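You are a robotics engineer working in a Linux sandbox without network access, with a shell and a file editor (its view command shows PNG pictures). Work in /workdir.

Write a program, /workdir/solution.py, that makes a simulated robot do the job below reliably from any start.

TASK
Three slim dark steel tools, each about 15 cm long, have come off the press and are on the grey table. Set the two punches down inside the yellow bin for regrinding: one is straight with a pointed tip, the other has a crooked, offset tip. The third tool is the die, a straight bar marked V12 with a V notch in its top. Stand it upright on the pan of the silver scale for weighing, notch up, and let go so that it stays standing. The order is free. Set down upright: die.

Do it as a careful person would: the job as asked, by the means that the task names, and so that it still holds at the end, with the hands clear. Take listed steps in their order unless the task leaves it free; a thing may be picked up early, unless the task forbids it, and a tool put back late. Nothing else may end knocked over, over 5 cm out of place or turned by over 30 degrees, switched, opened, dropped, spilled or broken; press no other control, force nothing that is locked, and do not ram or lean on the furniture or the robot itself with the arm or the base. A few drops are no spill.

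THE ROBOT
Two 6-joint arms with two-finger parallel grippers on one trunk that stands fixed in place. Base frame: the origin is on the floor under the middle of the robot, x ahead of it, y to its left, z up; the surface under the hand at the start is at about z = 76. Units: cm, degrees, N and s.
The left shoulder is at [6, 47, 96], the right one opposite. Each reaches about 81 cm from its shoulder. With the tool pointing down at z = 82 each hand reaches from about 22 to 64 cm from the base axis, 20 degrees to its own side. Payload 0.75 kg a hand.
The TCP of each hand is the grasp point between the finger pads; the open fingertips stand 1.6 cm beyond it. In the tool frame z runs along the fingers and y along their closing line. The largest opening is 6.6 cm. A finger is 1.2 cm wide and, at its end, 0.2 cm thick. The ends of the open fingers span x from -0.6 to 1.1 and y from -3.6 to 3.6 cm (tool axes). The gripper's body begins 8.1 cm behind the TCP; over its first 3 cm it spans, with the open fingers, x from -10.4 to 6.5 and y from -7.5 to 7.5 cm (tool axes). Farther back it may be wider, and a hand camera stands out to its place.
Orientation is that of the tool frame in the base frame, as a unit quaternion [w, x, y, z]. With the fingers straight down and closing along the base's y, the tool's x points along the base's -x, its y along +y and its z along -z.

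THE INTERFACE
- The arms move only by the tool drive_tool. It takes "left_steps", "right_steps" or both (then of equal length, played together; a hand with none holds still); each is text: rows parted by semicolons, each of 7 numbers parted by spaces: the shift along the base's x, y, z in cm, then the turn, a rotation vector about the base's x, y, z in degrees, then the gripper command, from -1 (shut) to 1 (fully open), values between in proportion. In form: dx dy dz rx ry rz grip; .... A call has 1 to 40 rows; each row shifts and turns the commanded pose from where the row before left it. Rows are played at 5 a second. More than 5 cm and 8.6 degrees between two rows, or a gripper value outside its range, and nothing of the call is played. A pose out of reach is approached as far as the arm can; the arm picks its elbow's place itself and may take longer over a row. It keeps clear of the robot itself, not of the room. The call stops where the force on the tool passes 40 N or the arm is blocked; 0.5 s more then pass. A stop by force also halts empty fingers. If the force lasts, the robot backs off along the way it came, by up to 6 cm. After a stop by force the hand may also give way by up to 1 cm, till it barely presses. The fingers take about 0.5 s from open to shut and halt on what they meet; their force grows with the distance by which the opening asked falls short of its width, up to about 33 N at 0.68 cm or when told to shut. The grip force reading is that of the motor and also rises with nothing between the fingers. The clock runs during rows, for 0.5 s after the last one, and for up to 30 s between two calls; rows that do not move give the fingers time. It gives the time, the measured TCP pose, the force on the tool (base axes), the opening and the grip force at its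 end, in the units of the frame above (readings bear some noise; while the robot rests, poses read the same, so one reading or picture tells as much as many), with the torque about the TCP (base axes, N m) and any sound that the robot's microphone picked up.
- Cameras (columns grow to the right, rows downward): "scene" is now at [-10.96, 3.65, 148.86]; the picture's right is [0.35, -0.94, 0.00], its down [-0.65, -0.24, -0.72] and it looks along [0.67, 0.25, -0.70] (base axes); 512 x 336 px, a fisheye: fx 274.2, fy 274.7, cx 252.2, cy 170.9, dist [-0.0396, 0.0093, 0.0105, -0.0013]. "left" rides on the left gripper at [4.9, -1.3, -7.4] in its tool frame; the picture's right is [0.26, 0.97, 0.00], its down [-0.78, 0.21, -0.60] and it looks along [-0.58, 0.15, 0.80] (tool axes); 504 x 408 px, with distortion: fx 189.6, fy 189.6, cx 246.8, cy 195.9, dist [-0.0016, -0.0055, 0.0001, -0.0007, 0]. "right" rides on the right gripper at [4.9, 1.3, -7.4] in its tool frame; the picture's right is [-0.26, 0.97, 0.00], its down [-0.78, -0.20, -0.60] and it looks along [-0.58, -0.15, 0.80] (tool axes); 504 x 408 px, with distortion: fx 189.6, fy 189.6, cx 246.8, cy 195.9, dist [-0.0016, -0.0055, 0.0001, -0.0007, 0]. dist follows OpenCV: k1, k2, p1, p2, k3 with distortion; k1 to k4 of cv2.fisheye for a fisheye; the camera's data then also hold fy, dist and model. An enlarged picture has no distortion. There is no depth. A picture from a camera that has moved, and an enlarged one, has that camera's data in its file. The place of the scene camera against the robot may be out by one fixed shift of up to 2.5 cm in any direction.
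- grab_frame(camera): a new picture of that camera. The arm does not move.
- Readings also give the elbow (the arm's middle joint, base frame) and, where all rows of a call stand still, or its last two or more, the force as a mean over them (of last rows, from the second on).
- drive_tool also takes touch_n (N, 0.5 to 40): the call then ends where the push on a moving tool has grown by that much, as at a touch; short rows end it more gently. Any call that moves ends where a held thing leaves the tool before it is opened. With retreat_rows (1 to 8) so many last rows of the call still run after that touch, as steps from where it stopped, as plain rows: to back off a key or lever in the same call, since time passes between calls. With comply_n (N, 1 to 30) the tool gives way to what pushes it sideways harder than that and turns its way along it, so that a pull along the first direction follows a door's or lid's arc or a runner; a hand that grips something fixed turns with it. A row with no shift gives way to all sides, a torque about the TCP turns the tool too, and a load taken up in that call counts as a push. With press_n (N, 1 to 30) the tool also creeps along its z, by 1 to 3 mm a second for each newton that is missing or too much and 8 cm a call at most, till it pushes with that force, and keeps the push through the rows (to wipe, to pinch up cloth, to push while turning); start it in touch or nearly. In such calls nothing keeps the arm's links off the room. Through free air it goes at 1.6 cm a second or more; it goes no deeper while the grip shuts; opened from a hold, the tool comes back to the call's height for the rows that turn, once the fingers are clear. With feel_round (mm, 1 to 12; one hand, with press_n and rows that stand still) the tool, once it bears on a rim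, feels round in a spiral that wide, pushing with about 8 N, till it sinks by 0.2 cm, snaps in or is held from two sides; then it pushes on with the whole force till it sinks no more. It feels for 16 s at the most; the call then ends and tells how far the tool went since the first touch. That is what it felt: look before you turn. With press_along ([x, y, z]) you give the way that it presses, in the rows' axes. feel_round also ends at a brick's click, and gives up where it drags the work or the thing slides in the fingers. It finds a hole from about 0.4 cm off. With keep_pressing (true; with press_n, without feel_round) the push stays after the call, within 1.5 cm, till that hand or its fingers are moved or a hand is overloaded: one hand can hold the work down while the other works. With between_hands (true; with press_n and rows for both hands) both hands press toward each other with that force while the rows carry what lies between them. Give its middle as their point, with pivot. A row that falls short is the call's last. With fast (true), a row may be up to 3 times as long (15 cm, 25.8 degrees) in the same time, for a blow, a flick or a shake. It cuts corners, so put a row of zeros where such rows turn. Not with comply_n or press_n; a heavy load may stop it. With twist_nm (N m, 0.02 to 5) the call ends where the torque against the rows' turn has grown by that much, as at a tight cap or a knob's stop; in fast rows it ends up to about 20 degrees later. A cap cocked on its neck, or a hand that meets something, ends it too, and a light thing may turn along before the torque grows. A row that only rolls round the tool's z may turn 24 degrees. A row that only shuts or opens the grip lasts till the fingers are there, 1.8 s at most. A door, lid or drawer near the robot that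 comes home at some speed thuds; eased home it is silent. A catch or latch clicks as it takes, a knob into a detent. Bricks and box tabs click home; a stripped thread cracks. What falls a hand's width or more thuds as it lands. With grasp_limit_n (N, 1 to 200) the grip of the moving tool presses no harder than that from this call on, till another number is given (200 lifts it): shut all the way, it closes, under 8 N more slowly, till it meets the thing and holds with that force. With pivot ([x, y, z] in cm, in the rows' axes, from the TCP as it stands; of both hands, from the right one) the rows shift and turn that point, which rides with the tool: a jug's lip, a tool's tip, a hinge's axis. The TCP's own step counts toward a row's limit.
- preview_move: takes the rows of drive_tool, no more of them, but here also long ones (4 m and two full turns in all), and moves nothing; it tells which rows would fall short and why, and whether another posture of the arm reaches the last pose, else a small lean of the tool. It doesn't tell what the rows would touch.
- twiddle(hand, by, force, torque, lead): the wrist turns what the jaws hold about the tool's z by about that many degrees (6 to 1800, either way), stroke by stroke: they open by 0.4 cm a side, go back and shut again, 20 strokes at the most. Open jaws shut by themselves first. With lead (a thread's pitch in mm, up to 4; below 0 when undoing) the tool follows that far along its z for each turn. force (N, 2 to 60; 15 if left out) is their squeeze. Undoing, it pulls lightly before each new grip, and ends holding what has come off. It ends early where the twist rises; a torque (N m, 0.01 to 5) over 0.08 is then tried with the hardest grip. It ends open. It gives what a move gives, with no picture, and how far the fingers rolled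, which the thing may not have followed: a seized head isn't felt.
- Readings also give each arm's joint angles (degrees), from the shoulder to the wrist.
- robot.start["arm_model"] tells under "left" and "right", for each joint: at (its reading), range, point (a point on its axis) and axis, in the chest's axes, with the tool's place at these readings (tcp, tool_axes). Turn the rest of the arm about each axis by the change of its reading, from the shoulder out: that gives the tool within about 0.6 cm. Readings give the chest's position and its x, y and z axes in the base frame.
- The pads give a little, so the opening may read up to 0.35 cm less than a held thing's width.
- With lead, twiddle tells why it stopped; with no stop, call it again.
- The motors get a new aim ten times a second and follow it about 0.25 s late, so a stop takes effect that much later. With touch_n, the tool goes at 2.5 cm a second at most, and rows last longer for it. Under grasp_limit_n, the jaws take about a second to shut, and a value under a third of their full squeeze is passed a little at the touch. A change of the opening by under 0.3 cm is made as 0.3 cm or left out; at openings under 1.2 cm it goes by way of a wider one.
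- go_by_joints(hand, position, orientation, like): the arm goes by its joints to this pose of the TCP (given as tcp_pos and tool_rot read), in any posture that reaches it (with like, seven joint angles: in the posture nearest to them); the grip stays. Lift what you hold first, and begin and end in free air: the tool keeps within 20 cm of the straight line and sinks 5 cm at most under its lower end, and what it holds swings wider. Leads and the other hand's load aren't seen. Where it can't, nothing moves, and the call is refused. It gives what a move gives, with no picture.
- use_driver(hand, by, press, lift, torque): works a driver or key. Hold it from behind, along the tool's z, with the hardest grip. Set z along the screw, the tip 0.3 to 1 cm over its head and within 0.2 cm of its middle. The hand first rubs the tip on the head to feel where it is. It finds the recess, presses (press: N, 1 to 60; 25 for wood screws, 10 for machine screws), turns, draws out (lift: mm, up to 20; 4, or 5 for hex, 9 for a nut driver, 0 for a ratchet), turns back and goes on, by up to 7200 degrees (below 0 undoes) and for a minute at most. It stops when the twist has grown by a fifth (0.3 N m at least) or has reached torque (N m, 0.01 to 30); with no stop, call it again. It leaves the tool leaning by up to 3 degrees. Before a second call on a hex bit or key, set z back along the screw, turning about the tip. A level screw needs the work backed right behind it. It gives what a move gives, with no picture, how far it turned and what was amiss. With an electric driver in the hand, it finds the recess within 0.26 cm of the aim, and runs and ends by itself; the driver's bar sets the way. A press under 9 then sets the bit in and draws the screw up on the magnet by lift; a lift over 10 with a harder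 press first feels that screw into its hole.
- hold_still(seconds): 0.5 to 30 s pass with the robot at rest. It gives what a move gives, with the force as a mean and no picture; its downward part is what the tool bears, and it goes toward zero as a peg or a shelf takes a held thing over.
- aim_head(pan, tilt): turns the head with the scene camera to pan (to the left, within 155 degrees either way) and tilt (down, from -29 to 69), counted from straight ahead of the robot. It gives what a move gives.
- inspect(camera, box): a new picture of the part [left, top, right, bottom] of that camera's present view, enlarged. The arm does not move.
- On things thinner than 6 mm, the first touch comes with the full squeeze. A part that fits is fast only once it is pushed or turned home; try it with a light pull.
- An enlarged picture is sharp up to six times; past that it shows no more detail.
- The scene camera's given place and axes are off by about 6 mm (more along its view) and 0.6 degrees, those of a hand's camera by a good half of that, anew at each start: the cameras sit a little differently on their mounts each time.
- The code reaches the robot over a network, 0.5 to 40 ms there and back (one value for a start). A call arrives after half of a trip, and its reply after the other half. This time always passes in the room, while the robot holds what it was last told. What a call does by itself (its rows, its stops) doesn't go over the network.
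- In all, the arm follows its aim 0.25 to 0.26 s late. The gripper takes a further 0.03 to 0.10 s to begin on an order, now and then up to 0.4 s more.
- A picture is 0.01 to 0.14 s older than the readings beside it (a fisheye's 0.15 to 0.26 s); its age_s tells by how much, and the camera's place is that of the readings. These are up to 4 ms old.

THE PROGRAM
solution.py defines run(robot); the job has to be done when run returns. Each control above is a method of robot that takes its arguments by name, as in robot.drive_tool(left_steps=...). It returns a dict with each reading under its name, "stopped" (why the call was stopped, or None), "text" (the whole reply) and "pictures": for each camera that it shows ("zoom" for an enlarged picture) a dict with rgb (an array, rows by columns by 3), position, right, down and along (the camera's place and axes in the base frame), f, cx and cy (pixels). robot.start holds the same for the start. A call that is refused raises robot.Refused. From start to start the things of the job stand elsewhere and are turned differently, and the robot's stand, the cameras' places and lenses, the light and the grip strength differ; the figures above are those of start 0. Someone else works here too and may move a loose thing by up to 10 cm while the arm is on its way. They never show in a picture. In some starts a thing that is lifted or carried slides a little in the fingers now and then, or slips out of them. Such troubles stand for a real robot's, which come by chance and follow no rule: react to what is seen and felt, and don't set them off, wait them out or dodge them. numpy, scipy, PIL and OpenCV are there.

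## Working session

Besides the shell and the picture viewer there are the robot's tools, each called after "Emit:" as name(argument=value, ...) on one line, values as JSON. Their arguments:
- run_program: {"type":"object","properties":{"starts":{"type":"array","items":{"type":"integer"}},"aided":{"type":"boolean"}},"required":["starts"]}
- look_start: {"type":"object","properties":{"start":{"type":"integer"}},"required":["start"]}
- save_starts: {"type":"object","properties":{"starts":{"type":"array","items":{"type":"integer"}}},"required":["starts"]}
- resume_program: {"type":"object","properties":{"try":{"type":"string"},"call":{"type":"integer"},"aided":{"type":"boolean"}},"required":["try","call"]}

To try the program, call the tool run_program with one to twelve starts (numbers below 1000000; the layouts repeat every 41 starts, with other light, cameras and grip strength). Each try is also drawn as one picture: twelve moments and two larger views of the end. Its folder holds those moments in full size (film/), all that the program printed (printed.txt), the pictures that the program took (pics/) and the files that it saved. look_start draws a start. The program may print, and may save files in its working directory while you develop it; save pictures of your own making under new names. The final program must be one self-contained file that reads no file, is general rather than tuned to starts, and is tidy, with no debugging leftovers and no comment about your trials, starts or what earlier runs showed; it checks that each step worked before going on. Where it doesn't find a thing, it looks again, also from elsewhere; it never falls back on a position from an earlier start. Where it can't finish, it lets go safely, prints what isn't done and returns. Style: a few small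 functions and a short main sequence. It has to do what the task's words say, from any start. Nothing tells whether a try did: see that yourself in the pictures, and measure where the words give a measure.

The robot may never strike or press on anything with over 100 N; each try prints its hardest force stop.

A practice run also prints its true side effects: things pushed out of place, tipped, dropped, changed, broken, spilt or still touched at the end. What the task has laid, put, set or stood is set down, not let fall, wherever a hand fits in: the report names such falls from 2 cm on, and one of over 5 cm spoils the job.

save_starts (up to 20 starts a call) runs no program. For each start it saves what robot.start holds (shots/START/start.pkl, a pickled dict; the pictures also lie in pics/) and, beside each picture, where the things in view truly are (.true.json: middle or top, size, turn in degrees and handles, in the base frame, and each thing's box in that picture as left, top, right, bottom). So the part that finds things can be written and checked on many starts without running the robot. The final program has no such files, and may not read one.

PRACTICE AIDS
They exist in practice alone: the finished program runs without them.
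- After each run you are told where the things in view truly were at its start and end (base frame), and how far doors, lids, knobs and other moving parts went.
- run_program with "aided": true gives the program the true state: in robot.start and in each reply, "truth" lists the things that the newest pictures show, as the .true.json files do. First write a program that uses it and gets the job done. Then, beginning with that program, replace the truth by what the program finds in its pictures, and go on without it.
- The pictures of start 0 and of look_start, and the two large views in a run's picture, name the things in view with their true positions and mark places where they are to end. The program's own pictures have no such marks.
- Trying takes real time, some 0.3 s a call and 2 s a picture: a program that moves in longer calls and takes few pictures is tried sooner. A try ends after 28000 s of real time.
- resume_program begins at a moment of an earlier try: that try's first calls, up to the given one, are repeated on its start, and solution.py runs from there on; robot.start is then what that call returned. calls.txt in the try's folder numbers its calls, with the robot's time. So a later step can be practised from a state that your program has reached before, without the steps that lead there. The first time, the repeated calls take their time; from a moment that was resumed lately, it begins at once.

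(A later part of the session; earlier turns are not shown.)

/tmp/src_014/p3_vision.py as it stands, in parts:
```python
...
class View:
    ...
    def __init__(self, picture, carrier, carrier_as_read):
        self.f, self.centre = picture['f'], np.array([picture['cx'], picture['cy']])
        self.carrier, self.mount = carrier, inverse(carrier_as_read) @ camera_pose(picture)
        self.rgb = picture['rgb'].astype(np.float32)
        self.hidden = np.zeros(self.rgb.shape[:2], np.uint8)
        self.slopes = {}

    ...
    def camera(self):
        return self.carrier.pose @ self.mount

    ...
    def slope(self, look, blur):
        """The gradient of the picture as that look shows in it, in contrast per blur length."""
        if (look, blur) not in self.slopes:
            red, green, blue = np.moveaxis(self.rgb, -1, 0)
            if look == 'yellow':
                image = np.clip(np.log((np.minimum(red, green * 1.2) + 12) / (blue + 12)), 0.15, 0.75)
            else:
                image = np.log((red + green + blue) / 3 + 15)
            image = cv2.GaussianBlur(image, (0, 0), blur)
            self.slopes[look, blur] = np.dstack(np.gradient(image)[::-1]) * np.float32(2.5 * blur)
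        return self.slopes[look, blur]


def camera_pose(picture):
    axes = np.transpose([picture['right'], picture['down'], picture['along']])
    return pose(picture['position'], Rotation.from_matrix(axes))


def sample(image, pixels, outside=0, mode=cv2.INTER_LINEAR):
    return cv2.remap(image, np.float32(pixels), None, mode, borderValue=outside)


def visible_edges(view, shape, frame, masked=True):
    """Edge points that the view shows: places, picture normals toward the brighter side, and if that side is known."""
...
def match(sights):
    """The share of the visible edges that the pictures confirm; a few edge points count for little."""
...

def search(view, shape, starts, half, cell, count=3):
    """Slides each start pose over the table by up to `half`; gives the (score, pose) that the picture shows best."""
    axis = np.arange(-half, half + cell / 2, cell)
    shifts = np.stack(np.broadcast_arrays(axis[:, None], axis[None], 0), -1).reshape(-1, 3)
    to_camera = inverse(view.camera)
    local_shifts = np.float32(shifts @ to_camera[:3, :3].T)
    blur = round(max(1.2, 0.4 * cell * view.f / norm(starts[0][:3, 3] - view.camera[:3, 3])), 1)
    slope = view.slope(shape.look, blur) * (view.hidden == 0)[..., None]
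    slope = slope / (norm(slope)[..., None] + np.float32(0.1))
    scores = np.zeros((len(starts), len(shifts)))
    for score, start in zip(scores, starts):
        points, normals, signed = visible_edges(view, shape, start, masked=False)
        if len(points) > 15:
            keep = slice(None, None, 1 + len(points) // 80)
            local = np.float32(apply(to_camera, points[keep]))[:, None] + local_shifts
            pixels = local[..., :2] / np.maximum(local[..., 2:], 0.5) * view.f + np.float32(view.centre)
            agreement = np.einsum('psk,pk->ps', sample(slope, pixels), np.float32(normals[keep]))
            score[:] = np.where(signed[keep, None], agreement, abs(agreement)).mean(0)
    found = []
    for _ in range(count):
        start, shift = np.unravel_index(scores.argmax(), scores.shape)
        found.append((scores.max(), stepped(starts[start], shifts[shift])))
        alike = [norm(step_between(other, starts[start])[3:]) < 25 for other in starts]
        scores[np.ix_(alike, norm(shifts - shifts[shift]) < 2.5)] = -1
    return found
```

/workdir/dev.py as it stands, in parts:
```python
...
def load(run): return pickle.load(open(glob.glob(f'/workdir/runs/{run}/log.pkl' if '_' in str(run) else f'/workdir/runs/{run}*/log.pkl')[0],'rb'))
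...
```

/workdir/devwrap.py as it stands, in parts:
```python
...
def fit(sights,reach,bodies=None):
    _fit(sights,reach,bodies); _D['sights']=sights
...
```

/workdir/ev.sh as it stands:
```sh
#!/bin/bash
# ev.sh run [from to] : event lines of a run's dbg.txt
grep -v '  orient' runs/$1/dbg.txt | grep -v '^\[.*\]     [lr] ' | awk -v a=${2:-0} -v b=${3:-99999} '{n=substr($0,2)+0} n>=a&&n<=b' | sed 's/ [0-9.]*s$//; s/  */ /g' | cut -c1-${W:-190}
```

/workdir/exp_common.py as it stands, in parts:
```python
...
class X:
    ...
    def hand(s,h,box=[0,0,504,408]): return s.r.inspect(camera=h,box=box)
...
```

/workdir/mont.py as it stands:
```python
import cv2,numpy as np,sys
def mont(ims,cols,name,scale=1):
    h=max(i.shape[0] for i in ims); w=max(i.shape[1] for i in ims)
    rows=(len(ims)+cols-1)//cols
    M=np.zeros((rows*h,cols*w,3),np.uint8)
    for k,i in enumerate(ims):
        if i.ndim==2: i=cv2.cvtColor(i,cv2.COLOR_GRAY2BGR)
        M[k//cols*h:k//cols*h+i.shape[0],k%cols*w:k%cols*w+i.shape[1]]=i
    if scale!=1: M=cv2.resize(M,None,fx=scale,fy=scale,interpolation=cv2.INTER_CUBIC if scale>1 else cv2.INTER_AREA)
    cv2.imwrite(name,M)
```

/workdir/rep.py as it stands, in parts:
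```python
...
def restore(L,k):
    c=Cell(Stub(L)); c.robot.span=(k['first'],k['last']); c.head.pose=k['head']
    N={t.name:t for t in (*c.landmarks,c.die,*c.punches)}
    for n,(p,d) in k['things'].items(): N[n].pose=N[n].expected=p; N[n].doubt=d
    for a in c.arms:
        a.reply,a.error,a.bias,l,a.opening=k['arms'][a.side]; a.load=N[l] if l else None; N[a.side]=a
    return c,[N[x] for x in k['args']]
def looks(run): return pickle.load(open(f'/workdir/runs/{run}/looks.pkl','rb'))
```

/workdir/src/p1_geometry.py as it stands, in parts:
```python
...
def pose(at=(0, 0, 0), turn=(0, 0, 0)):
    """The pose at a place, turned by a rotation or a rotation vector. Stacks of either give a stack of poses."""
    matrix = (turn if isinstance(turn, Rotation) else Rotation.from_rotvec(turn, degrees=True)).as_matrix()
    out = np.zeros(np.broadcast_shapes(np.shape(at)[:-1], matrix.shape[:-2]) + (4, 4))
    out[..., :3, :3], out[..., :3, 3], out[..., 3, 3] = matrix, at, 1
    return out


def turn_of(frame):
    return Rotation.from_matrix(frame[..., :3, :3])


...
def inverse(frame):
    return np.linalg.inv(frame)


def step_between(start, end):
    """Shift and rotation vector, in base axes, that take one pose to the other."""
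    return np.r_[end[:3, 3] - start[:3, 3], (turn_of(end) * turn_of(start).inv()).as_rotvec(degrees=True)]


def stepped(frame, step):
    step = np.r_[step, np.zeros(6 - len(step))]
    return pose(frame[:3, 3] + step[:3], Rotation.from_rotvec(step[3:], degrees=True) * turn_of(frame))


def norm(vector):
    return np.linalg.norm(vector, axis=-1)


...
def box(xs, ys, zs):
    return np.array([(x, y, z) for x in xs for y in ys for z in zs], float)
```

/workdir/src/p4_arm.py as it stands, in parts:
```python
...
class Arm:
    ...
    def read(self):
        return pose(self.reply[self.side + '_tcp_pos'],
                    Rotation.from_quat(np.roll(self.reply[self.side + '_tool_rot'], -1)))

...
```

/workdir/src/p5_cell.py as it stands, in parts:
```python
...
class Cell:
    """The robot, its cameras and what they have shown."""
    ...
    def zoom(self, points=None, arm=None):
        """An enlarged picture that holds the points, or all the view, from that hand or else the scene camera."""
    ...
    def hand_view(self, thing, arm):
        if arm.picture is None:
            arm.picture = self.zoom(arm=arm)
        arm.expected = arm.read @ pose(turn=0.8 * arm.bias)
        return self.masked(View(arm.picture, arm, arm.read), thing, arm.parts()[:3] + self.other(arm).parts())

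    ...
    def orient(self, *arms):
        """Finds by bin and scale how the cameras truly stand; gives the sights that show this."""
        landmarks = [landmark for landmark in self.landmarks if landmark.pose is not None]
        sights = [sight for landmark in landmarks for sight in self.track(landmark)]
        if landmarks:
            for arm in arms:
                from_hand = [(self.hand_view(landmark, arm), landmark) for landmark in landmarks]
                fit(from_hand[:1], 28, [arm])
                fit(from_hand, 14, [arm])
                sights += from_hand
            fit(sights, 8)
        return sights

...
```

```bash
cd /workdir && W=170 ./ev.sh 015_start26 | awk 'NR<=75' | cut -c1-170
```

```text
[ 0 0.0] drops {'die': [3], 'straight punch': [33]}
[ 13 18.4] search_for True 0.77 bin at [32.6 13.1 76. ] az -86 lean 90.0 low 76.00 | TRUE [31.4, 12.5, 82.2] yaw 4.0 tilt 0 low 76.0
[ 14 18.4] search_for True 0.86 scale at [ 65. -10. 76.] az -0 lean 90.0 low 77.30 | TRUE [64.8, -10.0, 77.8] yaw -90.0 tilt None low 0
[ 27 18.4] search_for True 0.78 die at [45.6 -8. 83.5] az -28 lean 0.0 low 76.00 ax [-0. -0.] | TRUE [44.8, -7.7, 83.5] yaw 60.0 tilt 0 low 76.0
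[ 29 18.4] search_for False 0.53 straight punch none
[ 31 18.4] search_for True 0.75 offset punch at [31.4 -9.4 76.8] az -90 lean 90.0 low 76.00 | TRUE [31.5, -9.0, 76.7] yaw -171.0 tilt 90 low 76.0
[ 31 18.4] >> pick right die 
[ 39 49.5] look_at True 0.82 [0.82] die at [45.1 -8. 83.5] az -31 lean 0.0 low 76.00 ax [-0. -0.] | TRUE [44.8, -7.7, 83.5] yaw 60.0 tilt 0 low 76.0 [-0.3 -0.1 0.4 1.8 1.
[ 45 53.0] look_at True 0.76 [0.76] die at [45.1 -7.8 83.5] az -35 lean 0.0 low 76.00 ax [0. 0.] | TRUE [44.8, -7.7, 83.5] yaw 60.0 tilt 0 low 76.0 [-0.1 -0.1 -0.3 1.6 -0
[ 49 61.2] >> stand_on_pan right
[ 49 61.2] >> carry_to_pan right left
[ 49 61.2] DROP on purpose
[ 62 82.8] look_at_load 0.59 0.54 [0.71, 0.25, 0.67] die at [ 62.9 -12.3 91.4] az 33 lean 4.6 low 83.87 ax [-3.4 -3. ] | TRUE [63.4, -12.0, 90.0] yaw 130.0 tilt 5 low 82.
[ 68 88.2] look_at_load 0.52 0.51 [0.71, 0.11, 0.72] die at [ 62.8 -12.5 88. ] az 37 lean 4.4 low 80.40 ax [ 4.2 -1.2] | TRUE [62.3, -13.0, 87.6] yaw 130.0 tilt 5 low 79.
[ 74 93.0] look_at_load 0.56 0.54 [0.79, 0.05, 0.71] die at [ 64.5 -12.5 85.7] az 34 lean 1.1 low 78.20 ax [ 1. -0.3] | TRUE [63.7, -13.4, 86.0] yaw 130.0 tilt 1 low 78.5
[ 80 96.1] look_at_load 0.59 0.58 [0.79, 0.12, 0.73] die at [ 65.1 -12.6 84.8] az 34 lean 0.7 low 77.24 ax [ 0.6 -0.4] | TRUE [64.1, -13.5, 85.3] yaw 130.0 tilt 1 low 77.
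[ 81 98.8] >> let_go right 
[ 83 103.2] >> die_on_pan die
[ 89 115.3] search_for True 0.77 die at [ 64.5 -13.5 85.3] az -142 lean 0.0 low 77.79 ax [-0. 0.] | TRUE [64.1, -13.4, 85.3] yaw 130.0 tilt 0 low 77.8
[ 89 115.3] >> punch_in_bin straight punch
[ 94 127.1] look_in_bin 0.0
[107 136.9] search_for False 0.53 straight punch none
[111 145.4] search_for False 0.28 straight punch none
[115 150.7] search_for False 0.35 straight punch none
[120 164.3] search_for False 0.28 straight punch none
[124 169.4] search_for True 0.64 straight punch at [36.2 35.5 76.7] az 90 lean 90.0 low 76.00 | TRUE [36.0, 36.0, 76.7] yaw -90.0 tilt 90 low 76.0
[125 174.4] >> pick left straight punch 
[131 181.0] look_at True 0.69 [0.69, 0.8] straight punch at [36.6 35.4 76.8] az 90 lean 90.0 low 76.00 | TRUE [36.0, 36.0, 76.7] yaw -90.0 tilt 90 low 76.0 [-0.1 0. -0.2 
[136 184.2] look_at True 0.65 [0.65, 0.81] straight punch at [36.7 35.4 76.8] az 90 lean 90.0 low 76.00 | TRUE [36.0, 36.0, 76.7] yaw -90.0 tilt 90 low 76.0 [-0.1 -0. -0.
[140 193.9] >> lay_in_bin left
[140 193.9] DROP on purpose
[141 203.4] !! TROUBLE the straight punch left the fingers
[141 203.4] >> punch_in_bin straight punch
[146 211.5] look_in_bin 0.0
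[160 221.4] search_for False 0.46 straight punch none
[164 229.2] search_for False 0.23 straight punch none
[168 234.4] search_for False 0.35 straight punch none
[173 247.5] search_for False 0.33 straight punch none
[177 252.3] search_for False 0.30 straight punch none
[182 260.6] search_for False 0.36 straight punch none
[186 265.3] search_for True 0.58 straight punch at [ 72. -10.4 76.8] az 26 lean 90.0 low 76.00 | TRUE [24.4, 22.3, 89.2] yaw -17.0 tilt 90 low 88.5
[187 271.7] >> punch_in_bin straight punch
[193 283.2] look_in_bin 0.0
[193 283.2] >> pick right offset punch 
[202 307.8] look_at True 0.57 [0.57, 0.78] offset punch at [31.7 -9. 76.7] az -90 lean 90.0 low 76.00 | TRUE [31.5, -9.0, 76.7] yaw -171.0 tilt 90 low 76.0 [-0.3 -0. 0.4 
[207 311.1] look_at True 0.68 [0.68, 0.73] offset punch at [31.8 -9. 76.7] az -90 lean 90.0 low 76.00 | TRUE [31.5, -9.0, 76.7] yaw -171.0 tilt 90 low 76.0 [-0. -0. 0.5 1
[213 322.8] >> lay_in_bin right
[218 330.1] look_at_load 0.53 0.52 [0.75, 0.2] offset punch at [34. 11.3 98.3] az -109 lean 34.4 low 91.71 | TRUE [34.0, 10.8, 98.6] yaw -113.0 tilt 145 low 91.9 [-0.1 -0
[225 334.9] look_at_load 0.72 0.56 [0.7, 0.59] offset punch at [33.1 8.1 85.6] az -117 lean 47.4 low 79.97 | TRUE [32.8, 7.7, 85.5] yaw -111.0 tilt 132 low 79.8 [ 0.3 -0.
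[230 341.3] look_at_load 0.56 0.53 [0.59, 0.32] offset punch at [32.1 9.2 80. ] az -114 lean 62.6 low 75.94 | TRUE [31.8, 8.5, 80.4] yaw -104.0 tilt 117 low 76.2 [ 0. -0.
[230 341.3] >> let_go right 
[233 347.2] >> punch_in_bin offset punch
[240 366.1] look_in_bin 28.5
[240 366.1] >> die_on_pan die
[247 377.1] search_for True 0.77 die at [ 65.1 -13.7 85.3] az -142 lean 0.0 low 77.76 ax [-0. 0.] | TRUE [64.1, -13.4, 85.3] yaw 130.0 tilt 0 low 77.8
[247 377.1] cpu 75.065718512
```

```bash
cd /workdir && ls runs/015_start26 | head -60; grep -n 'orient' runs/015_start26/dbg.txt | sed -n 1,22p | cut -c1-200; sed -n '/^\[ 49/,/^\[ 62/p' runs/015_start26/dbg.txt | cut -c1-200
```

```text
calls.txt
dbg.txt
film
film.png
log.pkl
looks.pkl
o027_orient.jpg
o029_orient.jpg
o031_orient.jpg
o039_look_at.jpg
o045_look_at.jpg
o062_look_at_load.jpg
o068_look_at_load.jpg
o074_look_at_load.jpg
o080_look_at_load.jpg
o094_look_in_bin.jpg
o107_orient.jpg
o131_look_at.jpg
o136_look_at.jpg
o146_look_in_bin.jpg
o160_orient.jpg
o193_look_in_bin.jpg
o202_look_at.jpg
o207_look_at.jpg
o218_look_at_load.jpg
o225_look_at_load.jpg
o230_look_at_load.jpg
o240_look_in_bin.jpg
pics
printed.txt
solution.py
5:[ 13  18.4]   orient  head [0. 0. 0. 0. 0. 0.]
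7:[ 14  18.4]   orient 0.73 head [ 0.2  0.   0.2 -0.3  0.8  0. ]
9:[ 27  18.4]   orient 0.69 0.85 0.00 0.44 0.00 0.80 head [-1.5 -0.4 -0.4 -0.4 -0.5 -0.1] [-0.2  0.1 -0.3  1.6  2.4 -2. ] [ 0.6  0.1  0.3  2.7 -0.6 -3.9]
11:[ 29  18.4]   orient 0.67 0.87 0.00 0.45 0.00 0.79 head [-1.9 -0.5 -0.5 -0.4 -0.6 -0. ] [-0.2  0.1 -0.3  1.6  2.6 -2.1] [ 0.4 -0.   0.3  2.7 -0.7 -3.6]
13:[ 31  18.4]   orient 0.67 0.88 0.00 0.43 0.00 0.81 head [-2.4 -0.7 -0.5 -0.4 -0.6  0.1] [-0.3  0.1 -0.4  1.6  2.7 -2.4] [ 0.2 -0.1  0.2  2.8 -0.5 -3.2]
19:[ 38  49.5]   orient 0.72 0.48 0.00 0.74 head [-0.8 -0.8 -0.4  0.   0.   0.1] [-0.4 -0.1 -0.   1.6  0.7 -3.1]
22:[ 44  53.0]   orient 0.73 0.43 0.00 0.75 head [ 0.5 -0.6 -0.1 -0.1  0.5  0.1] [-0.2 -0.  -0.1  1.3  0.4 -3.1]
36:[ 57  82.8]   orient 0.69 0.87 0.00 0.38 head [-0.8  0.8 -0.5 -0.4 -0.6  0.1] [ 0.3 -0.5 -0.4  3.3  0.  -0.1]
37:[ 61  82.8]   orient 0.66 0.87 0.00 0.67 0.00 0.41 head [-1.3 -0.3 -0.5 -0.5 -0.6 -0.1] [ 0.3 -0.3  0.8  1.6 -0.2 -4.4] [-0.1  0.9  0.2 -1.8  3.  -1.4]
40:[ 67  88.2]   orient 0.68 0.87 0.00 0.75 0.00 0.35 head [-1.4  0.3 -0.5 -0.4 -0.6  0. ] [ 0.5  0.1  0.8  2.6  0.2 -4.2] [-0.4 -0.6 -0.   2.7  0.8 -0.3]
43:[ 73  93.0]   orient 0.67 0.88 0.00 0.75 0.00 0.35 head [-2.2  1.  -0.5 -0.4 -0.6 -0.1] [ 0.3  0.2  0.6  3.5  1.3 -3.7] [-0.1 -0.4 -0.1  3.   1.5 -0.7]
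46:[ 79  96.1]   orient 0.67 0.88 0.00 0.75 0.00 0.38 head [-2.4  1.2 -0.5 -0.4 -0.6 -0.1] [ 0.2  0.2  0.6  3.7  1.7 -3.4] [-0.2 -0.3 -0.4  2.9  1.4 -0.6]
55:[ 89 115.3]   orient 0.68 0.85 0.00 0.82 head [-2.6  0.4 -0.4 -0.4 -0.6 -0.2] [ 0.1  0.3  0.3  3.3 -0.1 -3.1]
60:[ 94 127.1]   orient 0.68 0.88 0.69 0.37 head [-2.2 -0.3 -0.5 -0.4 -0.6 -0.2] [-0.1  0.2 -0.   2.2 -3.   1.1]
64:[107 136.9]   orient 0.68 0.88 0.00 0.32 0.00 0.85 head [-2.3 -0.6 -0.5 -0.4 -0.6 -0.1] [-0.1 -0.   0.1 -5.  -3.2 -1.5] [ 0.1  0.1  0.3  2.8 -0.3 -3.7]
67:[111 145.4]   orient 0.69 0.87 0.35 0.72 head [-1.8 -0.4 -0.5 -0.4 -0.6  0.2] [-0.2 -0.2  0.4  2.9  0.1 -3.8]
70:[115 150.7]   orient 0.68 0.87 0.71 0.79 head [-1.6 -0.8 -0.5 -0.3 -0.6  0.1] [-0.2  0.1  0.7  0.9  0.9 -4.4]
74:[120 164.3]   orient 0.69 0.87 0.66 0.52 head [-1.9 -0.7 -0.3 -0.3 -0.5 -0.2] [ 0.1  0.   0.2  0.8 -3.8  1.9]
77:[124 169.4]   orient 0.68 0.87 0.61 0.00 head [-2.3 -0.8 -0.5 -0.4 -0.6  0.1] [ 0.2  0.  -0.1  2.1 -1.4  1.7]
83:[130 181.0]   orient 0.68 0.87 0.75 0.28 head [-2.  -1.2 -0.4 -0.4 -0.6  0. ] [-0.1  0.1 -0.2  2.2  1.6  0.5]
86:[135 184.2]   orient 0.69 0.87 0.62 0.49 head [-2.  -1.3 -0.4 -0.4 -0.5  0.1] [ 0.1  0.  -0.3  1.2  2.7 -1.2]
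99:[146 211.5]   orient 0.67 0.87 0.65 0.25 head [-2.  -0.8 -0.4 -0.4 -0.5  0.1] [ 0.1 -0.2 -0.   2.5 -2.8  1.6]
[ 49  61.2]     r 8 d [0.  0.  5.5 0.  0.  0. ] at [45.  -7.9 90.7] q [ 57. -45.  85.  98.] F [ -1.  -1. -14.] w 1.48 24.0  
[ 49  61.2] >> stand_on_pan  right
[ 49  61.2] >> carry_to_pan  right left
[ 49  61.2] DROP on purpose
[ 50  62.3]     r 11 d [ 1.  -1.   4.6  4.4 -4.4 -1.5] at [45.1 -7.8 90.9] q [ 57. -46.  85. 100.] F [-4. -7. -3.] w 1.48 24.1 STOP stopped in row 3 (right hand): the force on the tool passed its limi
[ 51  70.9]     r 40 d [13.4 -7.   4.4  1.4  0.  29.7] at [ 58.3 -14.8  92. ] q [ 70. -42.  50.  65.] F [ 20.  19. -11.] w 1.48 23.9  
[ 52  75.3]     r 19 d [ 5.6  3.4  0.   1.   0.2 45.8] at [ 63.7 -11.4  94.4] q [ 57.  16.  38. -23.] F [-26. -14.  -7.] w 1.48 24.5  
[ 53  76.4]     l 3 d [0. 0. 0. 0. 0. 0.] at [ 31.9  47.  106.4] q [108.   1.  91. -46.] F [-1.  0. -2.] w 6.61 0.0  
[ 54  82.8]     l 29 d [ 15.7 -39.7  -4.3 -37.8 -17.9   4.4] at [ 47.4   7.8 101.5] q [86. -4. 35.  6.] F [-12.  13.  -3.] w 6.61 0.0  
[ 57  82.8]   orient 0.69 0.87 0.00 0.38 head [-0.8  0.8 -0.5 -0.4 -0.6  0.1] [ 0.3 -0.5 -0.4  3.3  0.  -0.1]
[ 61  82.8]   orient 0.66 0.87 0.00 0.67 0.00 0.41 head [-1.3 -0.3 -0.5 -0.5 -0.6 -0.1] [ 0.3 -0.3  0.8  1.6 -0.2 -4.4] [-0.1  0.9  0.2 -1.8  3.  -1.4]
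[ 62  82.8] look_at_load 0.59 0.54 [0.71, 0.25, 0.67] die at [ 62.9 -12.3  91.4] az 33 lean 4.6 low 83.87 ax [-3.4 -3. ] | TRUE [63.4, -12.0, 90.0] yaw 130.0 tilt 5 low 82.5 [-0.3 -0.3  0.6  1.5 -2.1 
```

View /workdir/runs/015_start26/o074_look_at_load.jpg

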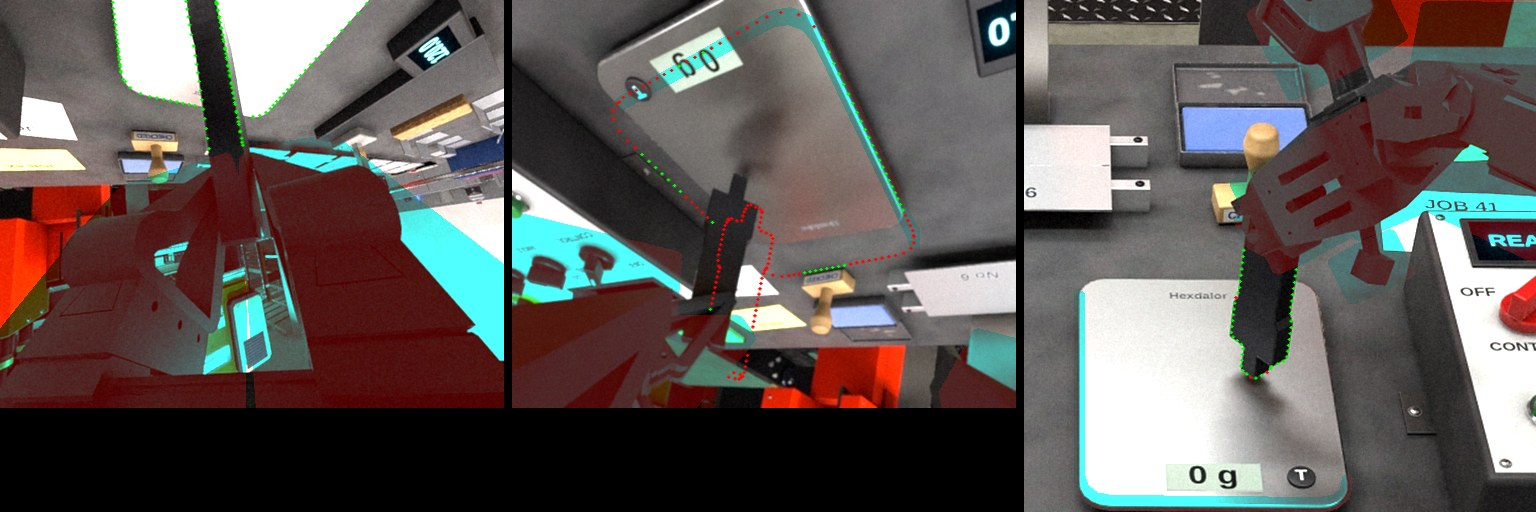

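```bash
cd /workdir && export OMP_NUM_THREADS=1 OPENBLAS_NUM_THREADS=1 && cat > t16.py <<'EOF'
from rep import *
import sys
L=load('015_start26')
for k in looks('015_start26'):
    if k['name']=='look_at_load' and len(k['args'])==2:
        c,(arm,h)=restore(L,k)
        h.picture=c.zoom(np.r_[c.scale.corners,arm.load.corners],h)
        S=[(c.hand_view(t,h),t) for t in c.landmarks]; res=[]
        for r in product((-6,0,6),repeat=3):
            h.pose=h.read@pose(turn=r); h.expected=h.read; h.doubt=(.6,.6,.6,4,4,4)
            fit(S,20,[h]); res.append((match(S),np.round(step_between(h.read,h.pose),1),np.round(turn_of(h.error).as_rotvec(degrees=True),1)))
        res.sort(key=lambda r:-r[0]); print(k['first'],[('%.2f'%r[0],r[1],r[2]) for r in res[:1]],['%.2f'%r[0] for r in res[:12]])
EOF
python3 t16.py
```

```text
58 [('0.64', array([ 0.9,  1.6, -0. , -0.7, -1.6,  1.3]), array([-1.3, -1.7, -0.6]))] ['0.64', '0.51', '0.46', '0.43', '0.42', '0.37', '0.34', '0.32', '0.31', '0.31', '0.30', '0.29']
64 [('0.46', array([ 0.2, -0.2,  0.1, -0.4, -3. ,  2. ]), array([-2.6, -2.6, -0.4]))] ['0.46', '0.46', '0.45', '0.44', '0.39', '0.34', '0.34', '0.30', '0.30', '0.30', '0.30', '0.30']
70 [('0.63', array([-0.1,  1.1, -0.2, -1. , -1.7,  1.1]), array([-1. , -2. , -0.6]))] ['0.63', '0.43', '0.42', '0.39', '0.38', '0.38', '0.33', '0.32', '0.31', '0.30', '0.25', '0.25']
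76 [('0.64', array([-0.5,  1.7, -0.2, -1. , -1.5,  1. ]), array([-0.8, -1.8, -0.6]))] ['0.64', '0.64', '0.46', '0.40', '0.40', '0.39', '0.38', '0.35', '0.31', '0.31', '0.28', '0.28']
```

```bash
cd /workdir && export OMP_NUM_THREADS=1 OPENBLAS_NUM_THREADS=1 && cp -r src /tmp/src_015 && cat > t17.py <<'EOF'
# replays all recorded looks with the present source; t17.py tag run...  -> /tmp/r_<tag>_<run>.pkl
from rep import *
import sys,os
import dev
tag=sys.argv[1]
N={'bin':'parts bin','die':'bending die'}
st={}
_o=Cell.orient
def orient(self,*arms):
    S=_o(self,*arms); st['hand']=[match([s for s in S if s[0].carrier is a]) for a in arms]; return S
Cell.orient=orient
_f=dev.fit
def fit2(sights,reach,bodies=None): _f(sights,reach,bodies); st['S']=sights
dev.fit=fit2
for run in sys.argv[2:]:
    L=load(run); out=[]
    for k in looks(run)[:26]:
        if 'truth' not in k: continue
        c,a=restore(L,k); t0=time.process_time()
        t=a[0] if k['name']=='look_at' else a[0].load if k['name']=='look_at_load' else c.bin
        r=getattr(c,k['name'])(*a); T=k['truth'].get(N.get(t.name,t.name),{})
        out.append(dict(run=run,n=k['last'],name=k['name'],thing=t.name,r=r,hand=st['hand'],views=[match([s]) for s in st['S'] if s[1] is t] if t.pose is not None else [],pose=t.pose,T=T,pan=c.pan,Tpan=k['truth'].get('parts scale pan'),cpu=time.process_time()-t0,err=[step_between(x.read,x.pose) for x in a if isinstance(x,Arm)]))
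    pickle.dump(out,open(f'/tmp/r_{tag}_{run}.pkl','wb'))
EOF
R=$(ls runs | grep -E '^01[45]_'); echo $R; A=$(echo $R | cut -d' ' -f1-6); B=$(echo $R | cut -d' ' -f7-); (time python3 t17.py old $A) 2>&1 | tail -4 & python3 t17.py old $B; wait
```

```text
014_start10 014_start11 014_start13 014_start15 014_start20 014_start3 014_start6 014_start8 015_start23 015_start24 015_start25 015_start26

real	2m17.114s
user	2m14.834s
sys	0m0.552s
```

```bash
cd /workdir && cat > t18.py <<'EOF'
import pickle,glob,sys,numpy as np
np.set_printoptions(precision=2,suppress=True,linewidth=200)
def get(tag): return [r for f in sorted(glob.glob(f'/tmp/r_{tag}_*.pkl')) for r in pickle.load(open(f,'rb'))]
def summary(R):
    q=lambda x:np.percentile(x,[0,5,25,50,90]) if len(x) else ''
    for name in ('look_at','look_at_load','look_in_bin'):
        for thing in ('die','straight punch','offset punch','bin'):
            X=[r for r in R if r['name']==name and r['thing']==thing]
            if not X: continue
            print(name,thing,len(X),'hand',q([r['hand'][0] for r in X]),'helper',q([r['hand'][1] for r in X if len(r['hand'])>1]),'cpu %.1f'%np.mean([r['cpu'] for r in X]))
            if name!='look_in_bin':
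                print('    lost',sum(r['pose'] is None for r in X),*[q([r['views'][i] for r in X if len(r['views'])>i]) for i in range(3)])
            if name=='look_at_load' and thing=='die':
                X=[r for r in X if len(r['hand'])>1]
                e=[abs(np.degrees(np.arccos(min(1,r['pose'][2,0])))-r['T']['tilt']) for r in X]
                g=[(r['pose'][2,3]-r['T']['centre'][2]) for r in X]
                print('    lean err',np.percentile(e,[50,75,90,95,100]),'z err',np.percentile(g,[0,5,25,50,75,95,100]))
if __name__=='__main__':
    for tag in sys.argv[1:]: print('==',tag); summary(get(tag))
EOF
python3 t18.py old
```

```text
== old
look_at die 39 hand [0.   0.38 0.54 0.76 0.85] helper  cpu 1.0
    lost 2 [0.55 0.59 0.66 0.72 0.8 ] [0.13 0.41 0.64 0.71 0.76] 
look_at straight punch 33 hand [0.   0.   0.6  0.69 0.77] helper  cpu 0.8
    lost 0 [0.61 0.62 0.67 0.69 0.77] [0.65 0.68 0.72 0.77 0.83] 
look_at offset punch 28 hand [0.   0.   0.36 0.55 0.74] helper  cpu 0.8
    lost 3 [0.57 0.62 0.68 0.71 0.78] [0.69 0.7  0.71 0.73 0.78] 
look_at_load die 68 hand [0.   0.23 0.34 0.61 0.75] helper [0.35 0.45 0.64 0.69 0.72] cpu 1.6
    lost 0 [0.48 0.51 0.57 0.74 0.79] [0.05 0.14 0.62 0.66 0.76] [0.16 0.23 0.39 0.68 0.73]
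    lean err [0.61 0.93 1.58 3.91 9.49] z err [-0.8  -0.52 -0.14 -0.05  0.07  0.58  1.4 ]
look_at_load straight punch 33 hand [0.   0.   0.21 0.47 0.75] helper  cpu 1.1
    lost 0 [0.17 0.31 0.56 0.62 0.68] [0.   0.   0.37 0.53 0.81] 
look_at_load offset punch 30 hand [0.   0.   0.17 0.35 0.79] helper  cpu 1.2
    lost 0 [0.38 0.48 0.57 0.61 0.69] [0.   0.05 0.28 0.55 0.67] 
look_in_bin bin 28 hand [0.67 0.69 0.74 0.76 0.8 ] helper  cpu 0.3
```

```bash
cd /workdir && export OMP_NUM_THREADS=1 OPENBLAS_NUM_THREADS=1 && python3 - <<'EOF'
import re
p='src/p3_vision.py'; s=open(p).read()
i=s.index('def search(view')
s=s[:i]+'''def agreement(view, shape, frame, moves, blur):
    """How well the picture shows the shape after each of the moves (base frame) from that pose."""
    points, normals, signed = visible_edges(view, shape, frame, masked=False)
    if len(points) < 15:
        return np.zeros(len(moves))
    keep = slice(None, None, 1 + len(points) // 80)
    to_camera = np.float32(inverse(view.camera) @ moves)[:, :3].reshape(-1, 4)
    local = (np.float32(np.insert(points[keep], 3, 1, axis=1)) @ to_camera.T).reshape(-1, len(moves), 3)
    pixels = local[..., :2] / np.maximum(local[..., 2:], 0.5) * view.f + np.float32(view.centre)
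    alike = np.einsum('psk,pk->ps', sample(view.direction(shape.look, blur), pixels), np.float32(normals[keep]))
    return np.where(signed[keep, None], alike, abs(alike)).mean(0)


def search(view, shape, starts, half, cell, count=3):
    """Slides each start pose over the table by up to `half`; gives the (score, pose) that the picture shows best."""
    axis = np.arange(-half, half + cell / 2, cell)
    shifts = box(axis, axis, (0,))
    blur = round(max(1.2, 0.4 * cell * view.f / norm(starts[0][:3, 3] - view.camera[:3, 3])), 1)
    scores = np.array([agreement(view, shape, start, pose(shifts), blur) for start in starts])
    found = []
    for _ in range(count):
        start, shift = np.unravel_index(scores.argmax(), scores.shape)
        found.append((scores.max(), stepped(starts[start], shifts[shift])))
        alike = [norm(step_between(other, starts[start])[3:]) < 25 for other in starts]
        scores[np.ix_(alike, norm(shifts - shifts[shift]) < 2.5)] = -1
    return found


def align(hand, sights):
    """Finds how a hand truly stands by what its camera shows: fits it from where it is and from the likeliest turns."""
    outcomes, guesses = [], [hand.pose]
    hand.pose, eye = hand.expected, sights[0][0].camera[:3, 3]
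    turns = box(*[np.arange(-7.5, 8, 1.5)] * 3)
    moves = pose(eye, turns) @ pose(-eye)
    scores = sum(agreement(view, thing.shape, thing.pose, inverse(moves), 2.5) for view, thing in sights)
    scores -= (norm(turns) / 40) ** 2
    for _ in range(3):
        guesses.append(moves[scores.argmax()] @ hand.expected)
        scores[norm(turns - turns[scores.argmax()]) < 3.5] = -1
    for hand.pose in guesses:
        fit(sights, 14, [hand])
        outcomes.append((match(sights) - (norm(step_between(hand.expected, hand.pose)[3:]) / 25) ** 2, hand.pose))
    hand.pose = max(outcomes, key=lambda outcome: outcome[0])[1]
'''
s=s.replace('''        return self.slopes[look, blur]

''','''        return self.slopes[look, blur]

    def direction(self, look, blur):
        """The same with strong edges held down, and none where the view is hidden."""
        if (look, blur) not in self.directions:
            slope = self.slope(look, blur) * (self.hidden == 0)[..., None]
            self.directions[look, blur] = slope / (norm(slope)[..., None] + np.float32(0.1))
        return self.directions[look, blur]

''',1).replace("self.slopes = {}","self.slopes, self.directions = {}, {}")
open(p,'w').write(s)
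p='src/p5_cell.py'; s=open(p).read()
s=s.replace('''                fit(from_hand[:1], 28, [arm])
                fit(from_hand, 14, [arm])
''','''                align(arm, from_hand)
''')
open(p,'w').write(s)
EOF
cat > rr.sh <<'EOF'
#!/bin/bash
# rr.sh tag [pattern] : replay looks of runs
cd /workdir; export OMP_NUM_THREADS=1 OPENBLAS_NUM_THREADS=1
ls runs | grep -E "${2:-^01[45]_}" | xargs -P2 -n2 python3 t17.py $1; python3 t18.py $1
EOF
chmod +x rr.sh; time ./rr.sh a
```

```text
== a
look_at die 39 hand [0.   0.46 0.7  0.79 0.85] helper  cpu 1.0
    lost 2 [0.55 0.59 0.66 0.72 0.8 ] [0.13 0.42 0.64 0.71 0.78] 
look_at straight punch 33 hand [0.   0.   0.6  0.69 0.77] helper  cpu 0.8
    lost 0 [0.61 0.62 0.67 0.69 0.77] [0.65 0.68 0.72 0.77 0.83] 
look_at offset punch 28 hand [0.   0.   0.36 0.55 0.74] helper  cpu 0.8
    lost 3 [0.57 0.62 0.67 0.71 0.78] [0.69 0.7  0.71 0.73 0.78] 
look_at_load die 68 hand [0.   0.28 0.53 0.63 0.75] helper [0.46 0.62 0.67 0.7  0.74] cpu 1.7
    lost 0 [0.47 0.51 0.64 0.76 0.79] [0.52 0.56 0.63 0.67 0.76] [0.16 0.34 0.63 0.69 0.74]
    lean err [0.63 0.89 1.08 2.18 5.11] z err [-0.79 -0.38 -0.17 -0.11 -0.05  0.04  0.58]
look_at_load straight punch 33 hand [0.   0.06 0.21 0.46 0.74] helper  cpu 1.1
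    lost 0 [0.09 0.18 0.55 0.61 0.68] [0.   0.   0.37 0.53 0.81] 
look_at_load offset punch 30 hand [0.   0.   0.17 0.35 0.79] helper  cpu 1.1
    lost 0 [0.38 0.47 0.57 0.61 0.69] [0.   0.05 0.26 0.55 0.67] 
look_in_bin bin 28 hand [0.67 0.69 0.74 0.76 0.79] helper  cpu 0.4
real	2m34.507s
user	4m45.363s
sys	0m1.632s
```

```bash
cd /workdir && cat > t19.py <<'EOF'
from t18 import *
R=get(sys.argv[1])
for r in R:
    bad=r['pose'] is None
    if r['name']=='look_at_load' and r['thing']=='die' and len(r['hand'])>1:
        bad=abs(np.degrees(np.arccos(min(1,r['pose'][2,0])))-r['T']['tilt'])>1.3 or abs(r['pose'][2,3]-r['T']['centre'][2]+.1)>.35
    if r['name']=='look_at_load' and r['thing']!='die': bad=r['r']<.45
    if r['name']=='look_at' and r['pose'] is not None: bad=np.linalg.norm(r['pose'][:2,3]-r['T']['centre'][:2])>2
    if bad: print(r['run'],r['n'],r['name'],r['thing'],np.array(r['hand']),np.array(r['views']),None if r['pose'] is None else (r['pose'][:3,3],round(np.degrees(np.arccos(min(1,abs(r['pose'][2,0])))),1)),r['T']['centre'],r['T']['tilt'])
EOF
python3 t19.py a
```

```text
014_start10 108 look_at_load straight punch [0.37] [0.17 0.  ] (array([31.15, 11.06, 82.42]), np.float64(88.3)) [32.8, 11.3, 80.4] 114
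014_start10 120 look_at_load straight punch [0.48] [0.41 0.  ] (array([37.12, 13.46, 85.28]), np.float64(57.2)) [35.5, 13.3, 86.3] 118
014_start13 80 look_at_load die [0.76 0.71] [0.76 0.65 0.75] (array([ 62.41, -16.66,  90.49]), np.float64(1.0)) [61.8, -16.7, 90.6] 3
014_start13 166 look_at_load straight punch [0.16] [0.09 0.  ] (array([40.19,  5.78, 80.38]), np.float64(89.4)) [40.2, 6.3, 79.1] 105
014_start20 85 look_at die [0.76] [] None [65.2, -14.5, 85.3] 0
014_start6 150 look_at_load offset punch [0.62] [0.46 0.25] (array([34.54,  1.84, 99.63]), np.float64(78.8)) [34.7, 1.0, 99.8] 79
014_start6 163 look_at_load offset punch [0.] [0.38 0.21] (array([32.94,  1.31, 78.37]), np.float64(56.5)) [33.6, 0.2, 79.3] 79
015_start23 119 look_at_load die [0.   0.72] [0.65 0.66 0.26] (array([ 67.95, -15.73,  89.51]), np.float64(5.0)) [65.7, -14.0, 90.3] 1
015_start23 125 look_at_load die [0.   0.71] [0.54 0.65 0.16] (array([ 68.47, -16.21,  86.46]), np.float64(1.5)) [66.5, -14.4, 87.1] 5
015_start23 131 look_at_load die [0.  0.7] [0.65 0.63 0.22] (array([ 68.69, -16.34,  85.3 ]), np.float64(0.9)) [66.7, -14.7, 85.8] 6
015_start23 210 look_at_load die [0.4  0.58] [0.51 0.64 0.42] (array([ 68.34, -16.84,  85.88]), np.float64(3.0)) [66.7, -16.2, 85.3] 4
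015_start23 216 look_at_load die [0.35 0.75] [0.51 0.58 0.59] (array([ 69.05, -16.78,  85.35]), np.float64(4.3)) [67.5, -15.9, 85.3] 2
015_start24 85 look_at die [0.66] [] None [31.0, -32.8, 83.5] 0
015_start24 242 look_at offset punch [0.7] [] None [31.5, -14.0, 76.7] 90
015_start24 270 look_at offset punch [0.8] [] None [31.5, -14.0, 76.7] 90
015_start24 298 look_at offset punch [0.7] [] None [31.5, -14.0, 76.7] 90
```

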